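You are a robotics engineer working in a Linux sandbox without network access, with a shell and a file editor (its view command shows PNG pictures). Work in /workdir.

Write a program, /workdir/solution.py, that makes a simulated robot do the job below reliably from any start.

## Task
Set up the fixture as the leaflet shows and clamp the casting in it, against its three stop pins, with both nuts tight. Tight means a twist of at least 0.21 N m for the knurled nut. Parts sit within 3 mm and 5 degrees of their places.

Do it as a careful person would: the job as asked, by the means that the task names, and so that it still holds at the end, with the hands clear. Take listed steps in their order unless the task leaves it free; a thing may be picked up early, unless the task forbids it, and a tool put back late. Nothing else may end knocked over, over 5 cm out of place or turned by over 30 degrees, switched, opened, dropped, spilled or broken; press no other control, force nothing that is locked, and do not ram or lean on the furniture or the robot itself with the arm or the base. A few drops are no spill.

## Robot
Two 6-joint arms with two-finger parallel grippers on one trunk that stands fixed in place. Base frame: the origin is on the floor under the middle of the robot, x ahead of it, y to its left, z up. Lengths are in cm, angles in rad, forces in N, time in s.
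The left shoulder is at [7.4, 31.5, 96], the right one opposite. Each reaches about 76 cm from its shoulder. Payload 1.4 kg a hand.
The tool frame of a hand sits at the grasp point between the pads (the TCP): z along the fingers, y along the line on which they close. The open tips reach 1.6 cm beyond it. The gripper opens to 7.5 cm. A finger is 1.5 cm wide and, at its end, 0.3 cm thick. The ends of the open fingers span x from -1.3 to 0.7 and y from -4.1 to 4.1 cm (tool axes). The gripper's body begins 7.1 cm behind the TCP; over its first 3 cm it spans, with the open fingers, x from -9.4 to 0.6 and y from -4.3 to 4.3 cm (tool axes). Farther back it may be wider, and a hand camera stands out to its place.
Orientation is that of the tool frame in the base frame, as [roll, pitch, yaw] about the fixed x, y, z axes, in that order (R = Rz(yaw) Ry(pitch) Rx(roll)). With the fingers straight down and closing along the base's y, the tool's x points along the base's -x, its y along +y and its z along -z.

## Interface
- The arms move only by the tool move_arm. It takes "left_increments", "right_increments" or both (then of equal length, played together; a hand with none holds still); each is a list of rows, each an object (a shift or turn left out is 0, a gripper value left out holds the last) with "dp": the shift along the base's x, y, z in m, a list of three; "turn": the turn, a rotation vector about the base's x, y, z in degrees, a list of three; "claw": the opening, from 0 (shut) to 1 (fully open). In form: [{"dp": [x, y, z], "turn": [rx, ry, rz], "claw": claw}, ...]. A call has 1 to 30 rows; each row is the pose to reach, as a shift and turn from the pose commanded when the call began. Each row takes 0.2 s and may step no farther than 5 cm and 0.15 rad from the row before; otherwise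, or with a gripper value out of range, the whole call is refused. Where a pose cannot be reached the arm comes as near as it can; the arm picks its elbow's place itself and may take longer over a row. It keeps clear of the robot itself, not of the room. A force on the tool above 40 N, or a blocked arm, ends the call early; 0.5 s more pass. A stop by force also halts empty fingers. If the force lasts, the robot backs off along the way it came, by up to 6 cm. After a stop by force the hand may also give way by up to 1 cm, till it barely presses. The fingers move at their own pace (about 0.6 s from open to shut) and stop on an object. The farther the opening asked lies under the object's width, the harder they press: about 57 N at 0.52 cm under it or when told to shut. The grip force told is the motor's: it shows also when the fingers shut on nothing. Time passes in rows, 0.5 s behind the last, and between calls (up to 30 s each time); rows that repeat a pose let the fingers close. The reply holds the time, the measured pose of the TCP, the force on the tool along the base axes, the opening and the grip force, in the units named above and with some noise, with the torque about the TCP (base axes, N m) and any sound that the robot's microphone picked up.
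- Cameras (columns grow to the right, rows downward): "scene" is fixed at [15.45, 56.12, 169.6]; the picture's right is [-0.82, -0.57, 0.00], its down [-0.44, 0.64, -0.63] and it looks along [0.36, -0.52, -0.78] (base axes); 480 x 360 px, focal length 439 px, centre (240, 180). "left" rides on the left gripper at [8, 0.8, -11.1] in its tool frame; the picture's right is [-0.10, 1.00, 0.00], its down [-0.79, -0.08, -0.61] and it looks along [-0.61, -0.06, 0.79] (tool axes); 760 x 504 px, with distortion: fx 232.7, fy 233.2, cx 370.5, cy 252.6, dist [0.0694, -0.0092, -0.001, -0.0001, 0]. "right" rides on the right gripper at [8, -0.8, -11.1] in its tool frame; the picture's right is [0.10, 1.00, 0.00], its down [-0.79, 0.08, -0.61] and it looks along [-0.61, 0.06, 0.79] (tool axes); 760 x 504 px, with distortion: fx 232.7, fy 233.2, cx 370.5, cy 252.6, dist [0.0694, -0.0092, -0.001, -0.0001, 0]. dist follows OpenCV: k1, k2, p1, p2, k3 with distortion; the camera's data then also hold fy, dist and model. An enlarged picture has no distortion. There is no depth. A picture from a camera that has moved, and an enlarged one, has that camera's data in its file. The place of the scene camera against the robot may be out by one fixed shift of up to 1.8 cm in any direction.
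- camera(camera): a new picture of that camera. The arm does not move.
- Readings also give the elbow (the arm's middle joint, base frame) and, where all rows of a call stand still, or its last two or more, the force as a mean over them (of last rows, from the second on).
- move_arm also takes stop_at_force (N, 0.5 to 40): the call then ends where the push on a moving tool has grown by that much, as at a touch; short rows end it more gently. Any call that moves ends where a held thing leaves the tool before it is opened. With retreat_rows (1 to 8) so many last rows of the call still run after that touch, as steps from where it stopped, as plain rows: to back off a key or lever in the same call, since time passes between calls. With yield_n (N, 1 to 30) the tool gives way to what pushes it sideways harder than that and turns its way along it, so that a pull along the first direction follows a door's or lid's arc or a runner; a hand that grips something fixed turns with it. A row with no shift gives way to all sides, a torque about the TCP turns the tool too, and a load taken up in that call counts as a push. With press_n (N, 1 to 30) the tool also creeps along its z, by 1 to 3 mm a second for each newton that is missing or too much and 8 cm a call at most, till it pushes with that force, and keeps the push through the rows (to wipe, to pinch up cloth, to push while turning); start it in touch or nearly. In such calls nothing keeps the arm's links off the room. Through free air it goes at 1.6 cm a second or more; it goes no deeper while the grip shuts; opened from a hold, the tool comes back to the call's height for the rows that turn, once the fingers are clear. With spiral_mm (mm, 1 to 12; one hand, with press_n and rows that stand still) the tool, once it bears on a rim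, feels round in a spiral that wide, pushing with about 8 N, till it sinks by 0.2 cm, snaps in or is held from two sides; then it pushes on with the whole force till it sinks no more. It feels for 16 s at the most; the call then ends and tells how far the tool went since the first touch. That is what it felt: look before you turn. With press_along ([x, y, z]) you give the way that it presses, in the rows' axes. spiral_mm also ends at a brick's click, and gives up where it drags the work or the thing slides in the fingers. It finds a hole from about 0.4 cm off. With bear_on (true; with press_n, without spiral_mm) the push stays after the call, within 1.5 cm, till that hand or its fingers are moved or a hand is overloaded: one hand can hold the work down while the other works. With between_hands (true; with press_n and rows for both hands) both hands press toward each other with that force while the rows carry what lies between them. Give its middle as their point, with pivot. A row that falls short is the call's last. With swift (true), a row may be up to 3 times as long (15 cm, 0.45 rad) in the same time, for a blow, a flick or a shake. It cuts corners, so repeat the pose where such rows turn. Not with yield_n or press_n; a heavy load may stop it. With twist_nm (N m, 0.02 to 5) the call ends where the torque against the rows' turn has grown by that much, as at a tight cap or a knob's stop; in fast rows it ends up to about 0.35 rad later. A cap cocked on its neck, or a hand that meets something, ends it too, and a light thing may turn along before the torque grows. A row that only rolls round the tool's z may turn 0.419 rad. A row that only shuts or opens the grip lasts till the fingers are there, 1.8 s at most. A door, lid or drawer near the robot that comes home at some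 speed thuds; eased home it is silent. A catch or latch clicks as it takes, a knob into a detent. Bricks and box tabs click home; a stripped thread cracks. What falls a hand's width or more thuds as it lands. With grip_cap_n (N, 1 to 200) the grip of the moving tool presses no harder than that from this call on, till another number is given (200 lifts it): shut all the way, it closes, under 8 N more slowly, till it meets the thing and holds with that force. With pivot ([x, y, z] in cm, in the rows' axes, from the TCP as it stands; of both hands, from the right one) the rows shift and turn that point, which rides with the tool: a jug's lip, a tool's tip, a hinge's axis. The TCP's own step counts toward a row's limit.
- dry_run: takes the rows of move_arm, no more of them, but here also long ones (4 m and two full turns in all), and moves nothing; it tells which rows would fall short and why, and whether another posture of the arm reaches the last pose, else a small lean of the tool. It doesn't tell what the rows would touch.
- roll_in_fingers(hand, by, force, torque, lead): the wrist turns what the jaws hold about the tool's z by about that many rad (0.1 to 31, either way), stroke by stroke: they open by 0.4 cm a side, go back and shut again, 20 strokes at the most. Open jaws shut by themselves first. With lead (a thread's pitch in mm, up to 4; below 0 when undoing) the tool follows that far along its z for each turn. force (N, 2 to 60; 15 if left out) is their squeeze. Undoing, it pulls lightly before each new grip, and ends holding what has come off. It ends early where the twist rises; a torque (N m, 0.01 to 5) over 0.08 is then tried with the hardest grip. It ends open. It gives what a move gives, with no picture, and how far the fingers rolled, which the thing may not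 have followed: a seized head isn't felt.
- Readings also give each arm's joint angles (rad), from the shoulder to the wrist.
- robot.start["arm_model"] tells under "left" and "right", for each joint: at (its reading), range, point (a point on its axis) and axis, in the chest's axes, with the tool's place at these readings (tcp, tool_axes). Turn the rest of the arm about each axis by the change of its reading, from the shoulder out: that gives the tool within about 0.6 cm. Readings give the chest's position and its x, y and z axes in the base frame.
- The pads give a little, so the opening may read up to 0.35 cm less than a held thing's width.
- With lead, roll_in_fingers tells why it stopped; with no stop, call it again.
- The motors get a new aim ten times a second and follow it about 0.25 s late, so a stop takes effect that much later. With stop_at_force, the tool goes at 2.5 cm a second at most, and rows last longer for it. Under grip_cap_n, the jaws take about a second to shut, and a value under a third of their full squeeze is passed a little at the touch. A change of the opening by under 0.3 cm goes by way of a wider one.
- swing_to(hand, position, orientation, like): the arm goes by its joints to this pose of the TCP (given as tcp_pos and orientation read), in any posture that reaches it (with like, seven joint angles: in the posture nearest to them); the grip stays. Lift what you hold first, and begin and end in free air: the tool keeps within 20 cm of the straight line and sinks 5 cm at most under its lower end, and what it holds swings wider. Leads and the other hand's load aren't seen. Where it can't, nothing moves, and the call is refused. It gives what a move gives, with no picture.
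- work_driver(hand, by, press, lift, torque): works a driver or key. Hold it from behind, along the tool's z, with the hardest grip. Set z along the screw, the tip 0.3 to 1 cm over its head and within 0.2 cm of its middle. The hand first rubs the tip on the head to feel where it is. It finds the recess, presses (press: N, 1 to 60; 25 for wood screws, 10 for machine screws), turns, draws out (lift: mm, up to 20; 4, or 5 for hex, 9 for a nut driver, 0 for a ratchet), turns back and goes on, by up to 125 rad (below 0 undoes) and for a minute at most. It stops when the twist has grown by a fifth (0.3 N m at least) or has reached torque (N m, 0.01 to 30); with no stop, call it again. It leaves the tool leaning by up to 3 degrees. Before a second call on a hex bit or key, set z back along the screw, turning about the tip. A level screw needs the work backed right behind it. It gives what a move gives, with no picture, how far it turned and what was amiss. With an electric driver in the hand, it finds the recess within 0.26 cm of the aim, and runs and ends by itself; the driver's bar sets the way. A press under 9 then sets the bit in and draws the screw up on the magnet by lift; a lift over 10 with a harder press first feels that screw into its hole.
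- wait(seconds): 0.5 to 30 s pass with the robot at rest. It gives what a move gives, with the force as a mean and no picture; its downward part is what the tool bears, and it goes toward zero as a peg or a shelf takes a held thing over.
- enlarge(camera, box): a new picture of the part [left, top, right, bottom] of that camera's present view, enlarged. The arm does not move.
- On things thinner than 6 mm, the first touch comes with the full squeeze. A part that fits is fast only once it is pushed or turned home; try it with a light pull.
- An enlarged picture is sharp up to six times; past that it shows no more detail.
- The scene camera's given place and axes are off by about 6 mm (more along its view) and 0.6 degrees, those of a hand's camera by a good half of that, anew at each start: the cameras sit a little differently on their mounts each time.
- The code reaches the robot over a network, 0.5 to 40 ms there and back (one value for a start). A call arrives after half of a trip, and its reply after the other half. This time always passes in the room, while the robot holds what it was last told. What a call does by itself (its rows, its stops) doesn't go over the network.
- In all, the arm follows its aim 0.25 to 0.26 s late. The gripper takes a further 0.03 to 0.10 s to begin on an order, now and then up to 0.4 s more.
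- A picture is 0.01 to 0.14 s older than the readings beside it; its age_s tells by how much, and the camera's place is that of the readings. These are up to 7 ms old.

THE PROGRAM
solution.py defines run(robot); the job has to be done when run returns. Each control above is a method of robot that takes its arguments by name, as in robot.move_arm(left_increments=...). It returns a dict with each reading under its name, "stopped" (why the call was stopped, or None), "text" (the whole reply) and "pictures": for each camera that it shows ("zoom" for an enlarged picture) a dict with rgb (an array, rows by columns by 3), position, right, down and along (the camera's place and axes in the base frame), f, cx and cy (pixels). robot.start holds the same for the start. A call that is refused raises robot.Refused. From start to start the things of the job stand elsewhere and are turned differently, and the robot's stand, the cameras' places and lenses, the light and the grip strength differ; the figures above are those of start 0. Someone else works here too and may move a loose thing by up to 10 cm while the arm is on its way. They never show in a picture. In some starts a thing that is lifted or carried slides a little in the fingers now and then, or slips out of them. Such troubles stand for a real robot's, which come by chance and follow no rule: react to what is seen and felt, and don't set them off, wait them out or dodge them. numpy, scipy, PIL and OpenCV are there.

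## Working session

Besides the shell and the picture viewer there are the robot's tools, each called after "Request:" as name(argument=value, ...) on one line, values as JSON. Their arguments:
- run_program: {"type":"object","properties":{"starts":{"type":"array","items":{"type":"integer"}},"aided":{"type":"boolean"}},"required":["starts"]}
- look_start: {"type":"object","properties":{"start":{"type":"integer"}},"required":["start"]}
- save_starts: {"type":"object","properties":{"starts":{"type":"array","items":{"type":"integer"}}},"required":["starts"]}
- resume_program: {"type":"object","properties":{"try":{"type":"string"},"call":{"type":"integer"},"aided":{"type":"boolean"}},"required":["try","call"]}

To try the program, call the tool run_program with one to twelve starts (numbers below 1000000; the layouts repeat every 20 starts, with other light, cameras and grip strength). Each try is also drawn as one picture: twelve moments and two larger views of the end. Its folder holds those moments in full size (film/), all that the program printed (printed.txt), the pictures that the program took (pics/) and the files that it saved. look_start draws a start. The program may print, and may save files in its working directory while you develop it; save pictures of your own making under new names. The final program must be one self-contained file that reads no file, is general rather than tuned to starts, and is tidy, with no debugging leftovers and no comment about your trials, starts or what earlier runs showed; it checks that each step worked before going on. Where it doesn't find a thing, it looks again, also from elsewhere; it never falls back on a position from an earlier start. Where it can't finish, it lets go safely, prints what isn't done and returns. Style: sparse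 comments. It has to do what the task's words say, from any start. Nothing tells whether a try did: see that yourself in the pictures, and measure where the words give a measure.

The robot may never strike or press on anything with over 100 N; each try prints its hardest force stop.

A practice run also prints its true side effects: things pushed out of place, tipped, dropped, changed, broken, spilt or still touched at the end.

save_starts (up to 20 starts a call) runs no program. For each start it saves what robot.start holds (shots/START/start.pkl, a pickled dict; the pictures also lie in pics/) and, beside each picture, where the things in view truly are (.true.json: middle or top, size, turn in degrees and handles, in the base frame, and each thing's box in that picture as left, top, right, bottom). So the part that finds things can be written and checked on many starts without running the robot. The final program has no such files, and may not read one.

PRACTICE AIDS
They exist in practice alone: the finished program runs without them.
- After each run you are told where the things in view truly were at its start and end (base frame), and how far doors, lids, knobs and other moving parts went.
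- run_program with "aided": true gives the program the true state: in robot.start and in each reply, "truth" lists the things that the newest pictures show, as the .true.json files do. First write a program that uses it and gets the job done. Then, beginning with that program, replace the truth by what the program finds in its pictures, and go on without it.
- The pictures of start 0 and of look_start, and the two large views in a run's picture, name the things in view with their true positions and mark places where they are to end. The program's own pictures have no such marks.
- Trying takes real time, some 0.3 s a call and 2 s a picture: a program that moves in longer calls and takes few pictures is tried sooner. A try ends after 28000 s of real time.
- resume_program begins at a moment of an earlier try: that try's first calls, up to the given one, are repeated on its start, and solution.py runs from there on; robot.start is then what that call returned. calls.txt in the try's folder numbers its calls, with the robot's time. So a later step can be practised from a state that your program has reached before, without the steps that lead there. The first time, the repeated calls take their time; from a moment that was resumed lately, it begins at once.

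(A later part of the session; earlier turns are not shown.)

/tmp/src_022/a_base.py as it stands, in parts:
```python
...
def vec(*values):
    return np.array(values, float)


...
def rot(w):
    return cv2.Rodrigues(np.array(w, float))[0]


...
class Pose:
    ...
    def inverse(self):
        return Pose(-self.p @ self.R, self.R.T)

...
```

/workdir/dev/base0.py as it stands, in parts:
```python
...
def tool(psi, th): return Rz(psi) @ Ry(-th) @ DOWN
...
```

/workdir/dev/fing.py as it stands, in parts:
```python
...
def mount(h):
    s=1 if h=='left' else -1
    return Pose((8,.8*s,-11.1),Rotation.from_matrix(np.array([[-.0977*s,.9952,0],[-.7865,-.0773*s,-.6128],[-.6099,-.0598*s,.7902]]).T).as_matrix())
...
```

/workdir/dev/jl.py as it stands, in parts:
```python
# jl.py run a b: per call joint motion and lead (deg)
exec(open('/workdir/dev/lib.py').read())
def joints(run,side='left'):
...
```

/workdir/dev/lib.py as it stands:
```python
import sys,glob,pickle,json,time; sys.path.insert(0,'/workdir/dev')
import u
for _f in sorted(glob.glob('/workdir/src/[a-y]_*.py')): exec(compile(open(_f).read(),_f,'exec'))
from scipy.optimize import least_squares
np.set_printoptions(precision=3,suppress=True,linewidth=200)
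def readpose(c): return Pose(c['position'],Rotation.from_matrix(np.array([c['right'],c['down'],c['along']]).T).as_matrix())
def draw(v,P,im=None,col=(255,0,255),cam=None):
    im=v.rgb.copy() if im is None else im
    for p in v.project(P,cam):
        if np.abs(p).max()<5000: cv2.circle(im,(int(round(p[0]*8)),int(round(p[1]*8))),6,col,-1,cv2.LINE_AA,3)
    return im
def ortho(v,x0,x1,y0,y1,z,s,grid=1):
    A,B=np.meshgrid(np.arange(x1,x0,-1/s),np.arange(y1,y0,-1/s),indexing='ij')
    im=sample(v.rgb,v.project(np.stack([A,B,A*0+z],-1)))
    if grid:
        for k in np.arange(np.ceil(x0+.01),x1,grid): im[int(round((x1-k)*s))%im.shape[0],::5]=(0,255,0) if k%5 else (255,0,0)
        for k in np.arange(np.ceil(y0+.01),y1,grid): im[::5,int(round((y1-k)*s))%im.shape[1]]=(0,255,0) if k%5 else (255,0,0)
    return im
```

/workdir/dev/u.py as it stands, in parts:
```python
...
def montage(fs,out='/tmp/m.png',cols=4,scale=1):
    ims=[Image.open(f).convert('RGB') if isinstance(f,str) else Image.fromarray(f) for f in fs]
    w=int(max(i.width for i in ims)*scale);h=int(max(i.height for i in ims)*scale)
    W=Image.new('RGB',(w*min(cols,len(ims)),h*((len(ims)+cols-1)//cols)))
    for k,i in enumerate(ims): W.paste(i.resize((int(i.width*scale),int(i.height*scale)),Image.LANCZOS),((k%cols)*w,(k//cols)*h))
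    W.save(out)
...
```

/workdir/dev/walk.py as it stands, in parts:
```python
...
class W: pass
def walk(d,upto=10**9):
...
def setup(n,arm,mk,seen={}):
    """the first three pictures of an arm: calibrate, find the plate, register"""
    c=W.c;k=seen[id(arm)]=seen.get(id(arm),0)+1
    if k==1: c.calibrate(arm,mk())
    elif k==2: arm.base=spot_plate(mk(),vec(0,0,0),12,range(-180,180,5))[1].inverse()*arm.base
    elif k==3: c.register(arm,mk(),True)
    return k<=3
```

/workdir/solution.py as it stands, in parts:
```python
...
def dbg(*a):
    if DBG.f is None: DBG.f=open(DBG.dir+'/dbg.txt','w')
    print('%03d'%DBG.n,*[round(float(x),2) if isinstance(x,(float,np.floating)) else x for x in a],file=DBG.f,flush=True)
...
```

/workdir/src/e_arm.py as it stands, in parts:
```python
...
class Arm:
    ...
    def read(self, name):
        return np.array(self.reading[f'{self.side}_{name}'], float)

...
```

View /workdir/runs/026_start5/film.png

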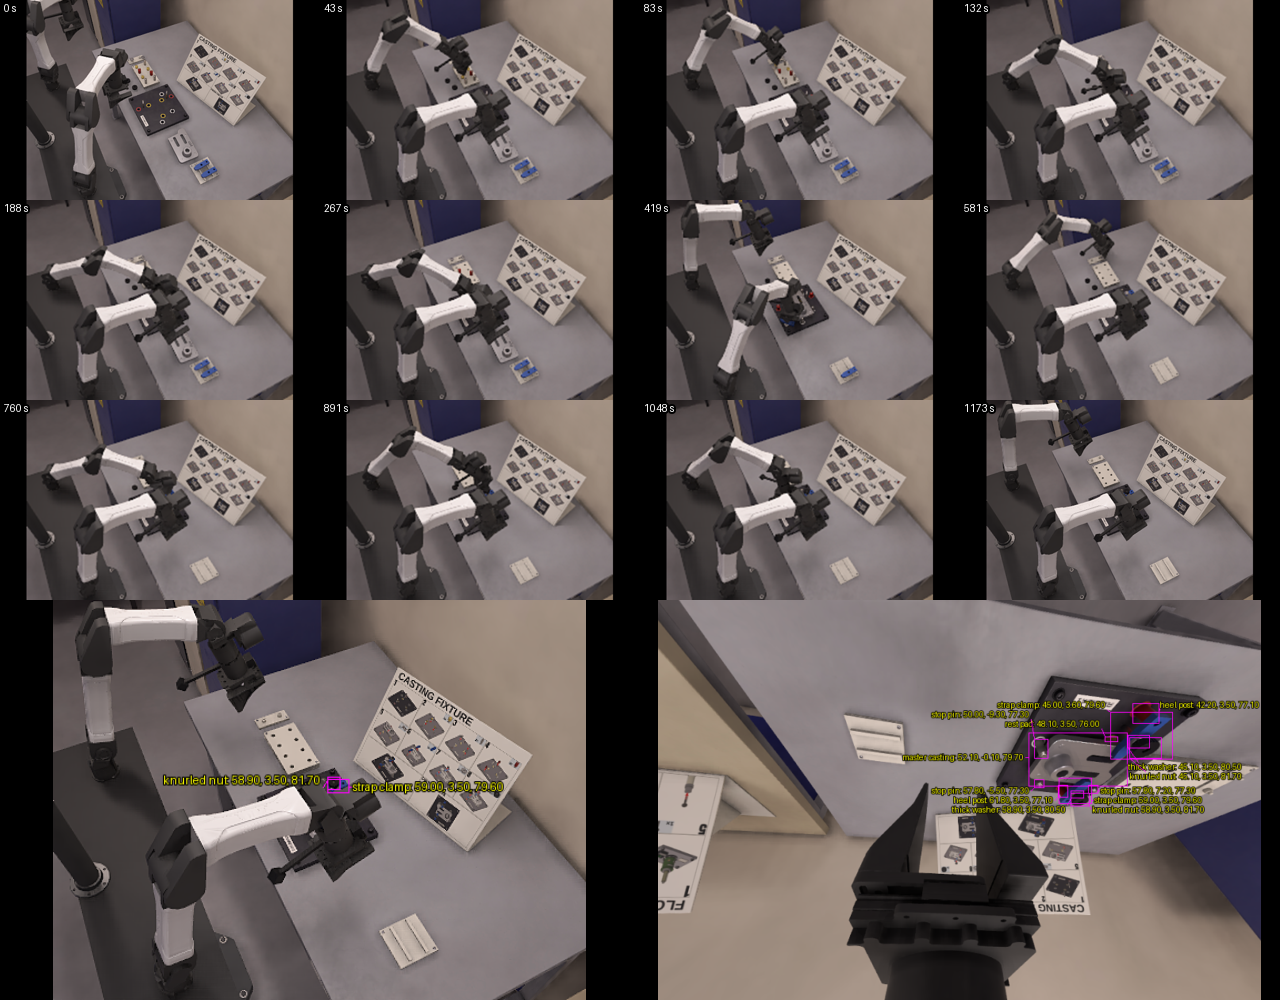

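View /workdir/runs/026_start8/film.png

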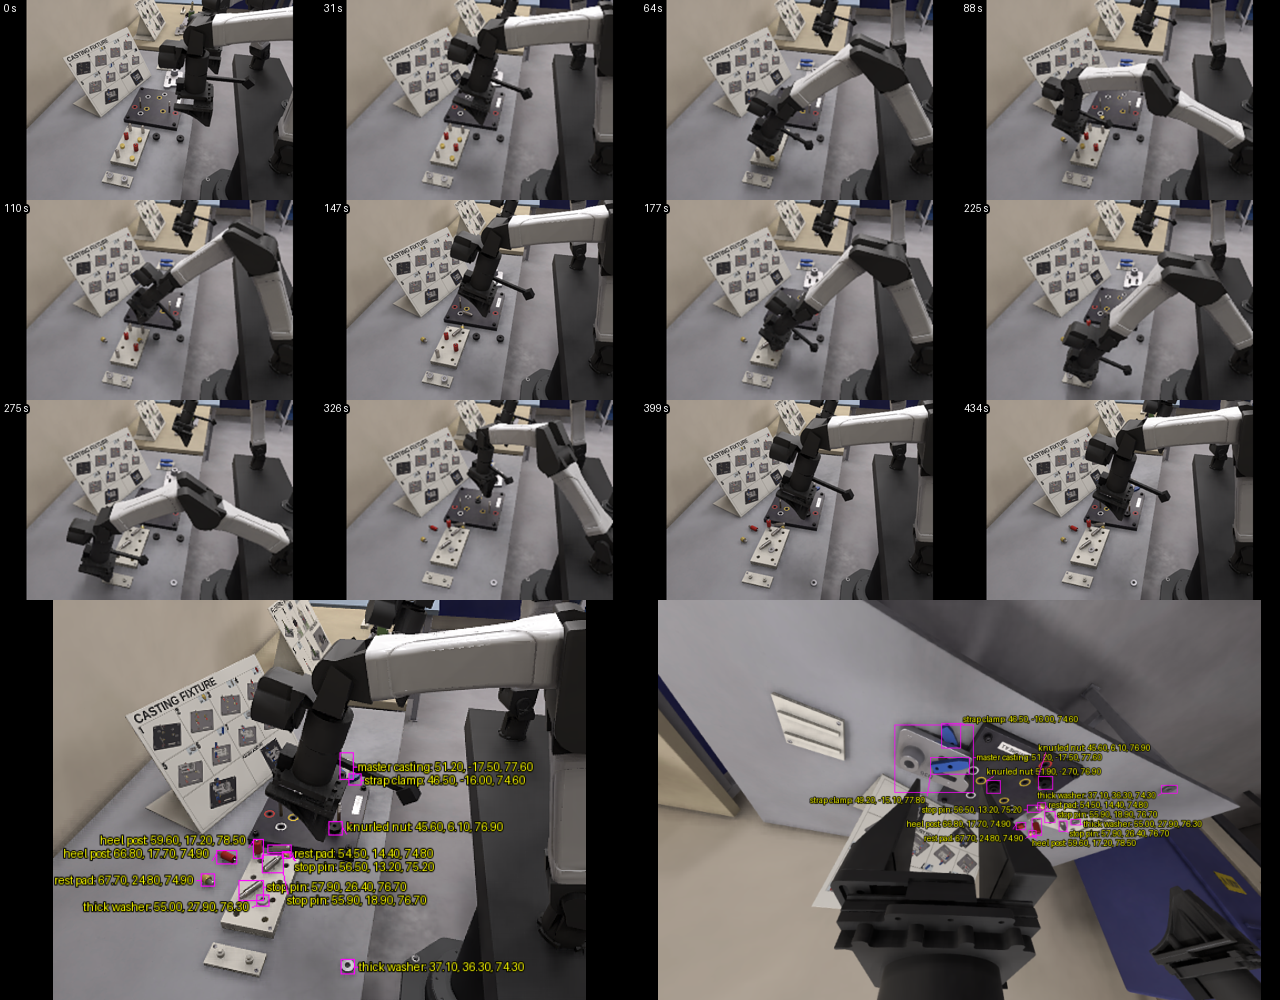

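```bash
cd /workdir; cp solution.py /tmp/sol026.py; python3 - <<'EOF'
import json,re
prev=None
for l in open('runs/026_start8/dbg.txt'):
    if ' DROP' in l: print(l.strip())
    if ' TRUTH' in l:
        t=json.loads(l.split('TRUTH',1)[1])
        t=[(a,[round(b[0]-52,1),b[1],round(b[2]-76,1)],c,d) for a,b,c,d in t]
        if prev is not None:
            for x in t:
                if x not in prev: print('     new',x)
        else: print([x for x in t if 'pad' in x[0]])
        prev=t
EOF
grep -E " scan" runs/026_start8/dbg.txt | cut -c1-400; grep SHOT runs/026_start8/dbg.txt | cut -c1-14 | tr '\n' ' '
```

```text
029 DROP rest pad [  3.59  12.32  11.50] 32
[('rest pad', [1.3, 31.7, 0.0], -90.0, 0), ('rest pad', [3.4, 12.1, 1.4], -93.0, 0), ('rest pad', [6.7, 27.2, 0.0], -90.0, 0)]
044 DROP rest pad [  4.62  16.61  11.81] 29
     new ('rest pad', [15.7, 24.8, -1.1], -116.0, 90)
059 DROP rest pad [  4.44  21.93  10.42] 14
     new ('rest pad', [4.5, 21.4, 1.4], -94.0, 0)
076 DROP stop pin [  3.52  13.62   9.82] 38
     new ('rest pad', [2.8, 14.4, -1.1], -171.0, 90)
     new ('rest pad', [-55.5, 16.7, -70.5], -79.0, 90)
     new ('stop pin', [3.5, 19.1, 0.7], 154.0, 90)
     new ('heel post', [6.7, 22.8, 1.1], -93.0, 0)
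091 DROP stop pin [ 5.65  6.93  9.13] 26
     new ('stop pin', [2.4, 7.3, 0.7], -108.0, 90)
106 DROP stop pin [  6.43  29.61   9.46] 29
     new ('stop pin', [5.9, 26.4, 0.7], -34.0, 90)
122 DROP heel post [  7.71  17.61  11.06] 38
     new ('heel post', [7.6, 17.2, 2.5], -93.0, 0)
141 DROP heel post [  4.99  20.92  10.17] 32
     new ('stop pin', [3.9, 18.9, 0.7], 154.0, 90)
     new ('heel post', [14.8, 17.7, -1.1], -107.0, 90)
156 DROP washer [  0.08  40.16   6.83] 32
     new ('thick washer', [-14.9, 36.3, -1.7], 8.0, 0)
183 DROP washer [  5.08  27.23  11.13] 17
     new ('stop pin', [5.9, 26.4, 0.7], -32.0, 90)
     new ('thick washer', [3.0, 27.9, 0.3], -140.0, 180)
199 DROP knurled nut [  2.84   6.74  12.63] 32
     new ('rest pad', [2.5, 14.4, -1.2], -148.0, 73)
     new ('stop pin', [4.5, 13.2, -0.8], 89.0, 73)
     new ('knurled nut', [-0.1, -2.7, 0.9], 71.0, 180)
216 DROP knurled nut [-6.41  5.80 10.46] 8
     new ('knurled nut', [-6.4, 6.1, 0.9], -111.0, 0)
233 DROP strap [ -3.93 -14.20  10.61] 8
     new ('strap clamp', [-5.5, -16.0, -1.4], -44.0, 0)
250 DROP strap [ -3.98 -12.66  10.52] 14
     new ('master casting', [-3.8, -25.2, 0.3], -84.0, 0)
     new ('strap clamp', [-5.3, -18.3, 0.2], -112.0, 0)
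266 DROP casting [ -0.44 -22.05   9.25] 17
     new ('master casting', [-0.8, -17.5, 1.6], -87.0, 9)
     new ('strap clamp', [-2.8, -15.1, 1.8], -139.0, 9)
012  scan 4.11 strap [  4.13 -44.07  -0.44] 8 s0.83 m1.56; strap [  3.23 -38.61  -0.44] 1 s0.86 m1.55; casting [ -3.30 -30.16  -2.14] 5 s0.86 m1.39
020  scan 3.81 rest pad [  1.13  31.86   0.01] -0 s1.00 m1.80; rest pad [  1.16  22.80   0.01] -0 s0.98 m1.79; rest pad [  6.66  27.36   0.01] 0 s0.98 m1.78; stop pin [ 1.19 18.27 -0.00] -0 s0.96 m1.64; heel post [ 1.20 27.32 -0.02] -0 s0.86 m1.54; stop pin [  6.71  31.89   0.00] 0 s0.98 m1.54; stop pin [ 6.77 18.28 -0.01] 0 s0.96 m1.50; knurled nut [-4.57 18.35 -1.99] 0 s0.81 m1.50; heel post [ 6
168  scan 4.6 knurled nut [-4.42 18.39 -2.00] 0 s0.81 m1.55; knurled nut [-14.14  17.19  -1.99] -0 s0.82 m1.34; heel post [ 8.96 16.60 -0.01] -0 s0.77 m1.29; washer [ 6.59 39.50 -0.19] -0 s0.83 m1.26; stop pin [ 9.33 18.18 -0.01] -0 s0.85 m1.21; rest pad [ 14.09  24.74   0.01] -0 s0.67 m1.19; stop pin [10.57 19.07 -0.00] -0 s0.80 m1.09; stop pin [  7.88  18.63   0.01] -0 s0.66 m0.97
173  scan 4.35 knurled nut [-4.42 18.39 -1.98] 0 s0.91 m1.64; knurled nut [-14.11  17.20  -2.01] -0 s0.90 m1.44; washer [ 6.63 39.53 -0.19] -0 s0.88 m1.37; heel post [ 8.90 17.05 -0.00] -0 s0.75 m1.34
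276 SHOT left  277 SHOT left  278 SHOT left  281 SHOT left  282 SHOT left  283 SHOT left  286 SHOT left  287 SHOT left  288 SHOT left  291 SHOT left  292 SHOT left  293 SHOT left  296 SHOT left  297 SHOT left  298 SHOT left  302 SHOT right 303 SHOT right 304 SHOT right 307 SHOT right 308 SHOT right 309 SHOT right 312 SHOT right 313 SHOT right 314 SHOT right 317 SHOT right 318 SHOT right 319 SHOT right 322 SHOT right 323 SHOT right 324 SHOT right 
```

```bash
cd /workdir; cat dev/walk.py; cat dev/replay.py | head -60; cat dev/u.py | head -40; ls runs/026_start8/pics | head -30 | tr '\n' ' '
```

```text
# walks a log: exec after lib.py.  for n,arm,view in walk(dir): ...   (W.c is the Job)
import os
from PIL import Image
class W: pass
def walk(d,upto=10**9):
    start,log=pickle.load(open(d+'/log.pkl','rb'))
    pics=sorted((f for f in glob.glob(d+'/pics/*.png') if '/000_' not in f),key=lambda f:int(os.path.basename(f).split('_')[0]))
    pics=pics[len(pics)-sum(len(l[2].get('pictures') or ()) for l in log):]
    class R: pass
    R.start=start;c=W.c=Job(R);W.log=log
    for n,(name,k,r) in enumerate(log[:upto],1):
        if 't' in r: c.left.take_reading(r);c.right.take_reading(r)
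        for cam,p in (r.get('pictures') or {}).items():
            f=pics.pop(0)
            if k.get('camera') in('left','right'):
                arm=getattr(c,k['camera'])
                yield n,arm,(lambda f=f,p=p,arm=arm:View(dict(p,rgb=np.array(Image.open(f).convert('RGB'))),arm.pose*arm.mount))
def setup(n,arm,mk,seen={}):
    """the first three pictures of an arm: calibrate, find the plate, register"""
    c=W.c;k=seen[id(arm)]=seen.get(id(arm),0)+1
    if k==1: c.calibrate(arm,mk())
    elif k==2: arm.base=spot_plate(mk(),vec(0,0,0),12,range(-180,180,5))[1].inverse()*arm.base
    elif k==3: c.register(arm,mk(),True)
    return k<=3
# replay.py run_dir [solution]: feeds recorded replies to the current solution
import sys,pickle,glob,os,shutil,numpy as np
from PIL import Image
d=sys.argv[1];start,log=pickle.load(open(d+'/log.pkl','rb'))
PICS=sorted((f for f in glob.glob(d+'/pics/*.png') if '/000_' not in f),key=lambda f:int(os.path.basename(f).split('_')[0]))
PICS=PICS[len(PICS)-sum(len(l[2].get('pictures') or ()) for l in log):]
class End(BaseException): pass
class R:
    Refused=type('Refused',(Exception,),{})
    def __init__(s): s.start=start;s.i=0
    def __getattr__(s,name):
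        def call(**k):
            if name=='swing_to' and (s.i>=len(log) or log[s.i][0]!=name): raise s.Refused
            if name=='move_arm' and os.environ.get('SKIP') and s.i<len(log) and log[s.i][0]!=name: return s.last
            if name in('camera','enlarge'):
                while s.i<len(log) and log[s.i][0]=='move_arm' and os.environ.get('SKIP'): s.i+=1
            if s.i>=len(log) or log[s.i][0]!=name: print('replay ends at',s.i,name);raise End
            r=dict(log[s.i][2]);s.i+=1
            if r.get('pictures'): r['pictures']={c:dict(p,rgb=np.array(Image.open(PICS.pop(0)).convert('RGB'))) for c,p in r['pictures'].items()}
            if name=='move_arm': s.last=r
            return r
        return call
g={};exec(compile(open('/workdir/solution.py').read(),'solution.py','exec'),g)
shutil.rmtree('/tmp/rp',ignore_errors=True);os.makedirs('/tmp/rp');g['DBG'].dir='/tmp/rp'
try: g['run'](R())
except End: pass
if os.environ.get('KEEP'):
    pickle.dump({n:(v.pose.p,v.pose.R) for n,(v,a) in g['DBG'].views.items()}|{a.side:(a.mount.p,a.mount.R) for v,a in g['DBG'].views.values()},open(d+'/views.pkl','wb'))
import numpy as np, json, glob, cv2, pickle
from PIL import Image
def load(f):
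    c=json.load(open(f[:-4]+'.json'))
    c={k:(np.array(v) if isinstance(v,list) else v) for k,v in c.items()}
    c['rgb']=np.array(Image.open(f).convert('RGB'))
    return c
def ray(c,u,v):
    if 'dist' in c:
        K=np.array([[c['f'],0,c['cx']],[0,c.get('fy',c['f']),c['cy']],[0,0,1]])
        x,y=cv2.undistortPoints(np.array([[[u,v]]],float),K,np.array(c['dist']))[0,0]
    else: x,y=(u-c['cx'])/c['f'],(v-c['cy'])/c.get('fy',c['f'])
    return c['right']*x+c['down']*y+c['along']
def onz(c,u,v,z):
    d=ray(c,u,v); return c['position']+d*(z-c['position'][2])/d[2]
def montage(fs,out='/tmp/m.png',cols=4,scale=1):
    ims=[Image.open(f).convert('RGB') if isinstance(f,str) else Image.fromarray(f) for f in fs]
    w=int(max(i.width for i in ims)*scale);h=int(max(i.height for i in ims)*scale)
    W=Image.new('RGB',(w*min(cols,len(ims)),h*((len(ims)+cols-1)//cols)))
    for k,i in enumerate(ims): W.paste(i.resize((int(i.width*scale),int(i.height*scale)),Image.LANCZOS),((k%cols)*w,(k//cols)*h))
    W.save(out)
def proj(c,P):
    d=np.asarray(P,float)-c['position']
    z=d@c['along'];x=d@c['right']/z;y=d@c['down']/z
    if 'dist' in c:
        k1,k2,p1,p2,k3=c['dist'];r=x*x+y*y;s=1+k1*r+k2*r*r
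        x,y=x*s+2*p1*x*y+p2*(r+2*x*x),y*s+p1*(r+2*y*y)+2*p2*x*y
    return np.stack([c['cx']+c['f']*x,c['cy']+c.get('fy',c['f'])*y],-1)
def ortho(c,x0,x1,y0,y1,z,s):
    X,Y=np.meshgrid(np.arange(x1,x0,-1/s),np.arange(y1,y0,-1/s),indexing='ij')
    uv=proj(c,np.stack([X,Y,X*0+z],-1)).astype(np.float32)
    return cv2.remap(c['rgb'],uv[...,0],uv[...,1],cv2.INTER_CUBIC)
def plot(series,size=(600,300),title=''):
    im=np.full((size[1],size[0],3),255,np.uint8)
    X=np.concatenate([np.asarray(s[0],float) for s in series]);Y=np.concatenate([np.asarray(s[1],float) for s in series])
    x0,x1,y0,y1=X.min(),X.max()+1e-9,Y.min(),Y.max()+1e-9
    cols=[(200,0,0),(0,140,0),(0,0,220),(200,120,0),(150,0,150),(0,150,150),(0,0,0)]
    if y0<0<y1: v=int(size[1]-20-(0-y0)/(y1-y0)*(size[1]-40)); cv2.line(im,(0,v),(size[0],v),(200,200,200))
    for k,(x,y) in enumerate(series):
        P=np.c_[20+(np.asarray(x)-x0)/(x1-x0)*(size[0]-40),size[1]-20-(np.asarray(y)-y0)/(y1-y0)*(size[1]-40)].astype(np.int32)
000_left.json 000_left.png 000_right.json 000_right.png 000_scene.json 000_scene.png 007_zoom.json 007_zoom.png 008_right.json 008_right.png 011_zoom.json 011_zoom.png 013_zoom.json 013_zoom.png 014_zoom.json 014_zoom.png 017_zoom.json 017_zoom.png 018_left.json 018_left.png 020_zoom.json 020_zoom.png 023_zoom.json 023_zoom.png 024_zoom.json 024_zoom.png 029_zoom.json 029_zoom.png 031_zoom.json 031_zoom.png 
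```

```bash
cd /workdir; cat > /tmp/d1.py <<'EOF'
exec(open('/workdir/dev/lib.py').read());exec(open('/workdir/dev/walk.py').read())
import re
d='/workdir/runs/026_start8'
L=open(d+'/dbg.txt').read().replace('np.float64','').split('\n')
want={};truth=None
for i,l in enumerate(L):
    if ' POSE' in l:
        n=int(l[:3]);a=[eval(x) for x in re.findall(r'\[[^\]]*\]',l)]
        truth=[(t[0],np.array(t[1])-vec(52,0,76),t[2],t[3]) for t in json.loads(L[i+1].split('TRUTH')[1])]
        want[n-2]=('tool',Pose(a[0],rot(a[1])),(2,26 if 'left' in l else -26),truth)
    if ' SHOT' in l:
        a=json.loads(l[l.index('['):]);want[int(l[:3])]=('cam',Pose(a[0],rot(a[1])),(a[2][0],a[2][1]*(1 if 'left' in l else -1)),truth)
out={}
for n,arm,mk in walk(d):
    if setup(n,arm,mk): continue
    if n in want:
        v=mk();k,p,m,t=want[n];cam=p*arm.mount if k=='tool' else p;tool=cam*arm.mount.inverse()
        out[n]=(arm.side,dict(rgb=v.rgb,f=v.f[0],cx=v.centre[0]+.5,cy=v.centre[1]+.5),(cam.p,cam.R),(tool.p,tool.R),m,t)
pickle.dump((out,{a.side:(a.mount.p,a.mount.R,a.base.p,a.base.R) for a in (W.c.left,W.c.right)},W.c.robot.start),open('/workdir/dev/drops8.pkl','wb'))
print([(n,o[0][0],o[4]) for n,o in out.items()])
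u.montage([out[n][1]['rgb'] for n in (276,277,278,287)],cols=2,scale=1)
EOF
python3 /tmp/d1.py
```

```text
[(33, 'l', (2, 26)), (48, 'l', (2, 26)), (63, 'l', (2, 26)), (80, 'l', (2, 26)), (95, 'l', (2, 26)), (110, 'l', (2, 26)), (126, 'l', (2, 26)), (145, 'l', (2, 26)), (160, 'l', (2, 26)), (187, 'l', (2, 26)), (203, 'l', (2, 26)), (220, 'l', (2, 26)), (237, 'r', (2, -26)), (254, 'r', (2, -26)), (270, 'r', (2, -26)), (276, 'l', (-6, 26)), (277, 'l', (10, 26)), (278, 'l', (0, 0)), (281, 'l', (-6, 26)), (282, 'l', (10, 26)), (283, 'l', (0, 0)), (286, 'l', (-6, 26)), (287, 'l', (10, 26)), (288, 'l', (0, 0)), (291, 'l', (-6, 26)), (292, 'l', (10, 26)), (293, 'l', (0, 0)), (296, 'l', (-6, 26)), (297, 'l', (10, 26)), (298, 'l', (0, 0)), (302, 'r', (-6, -26)), (303, 'r', (10, -26)), (304, 'r', (0, 0)), (307, 'r', (-6, -26)), (308, 'r', (10, -26)), (309, 'r', (0, 0)), (312, 'r', (-6, -26)), (313, 'r', (10, -26)), (314, 'r', (0, 0)), (317, 'r', (-6, -26)), (318, 'r', (10, -26)), (319, 'r', (0, 0)), (322, 'r', (-6, -26)), (323, 'r', (10, -26)), (324, 'r', (0, 0))]
```

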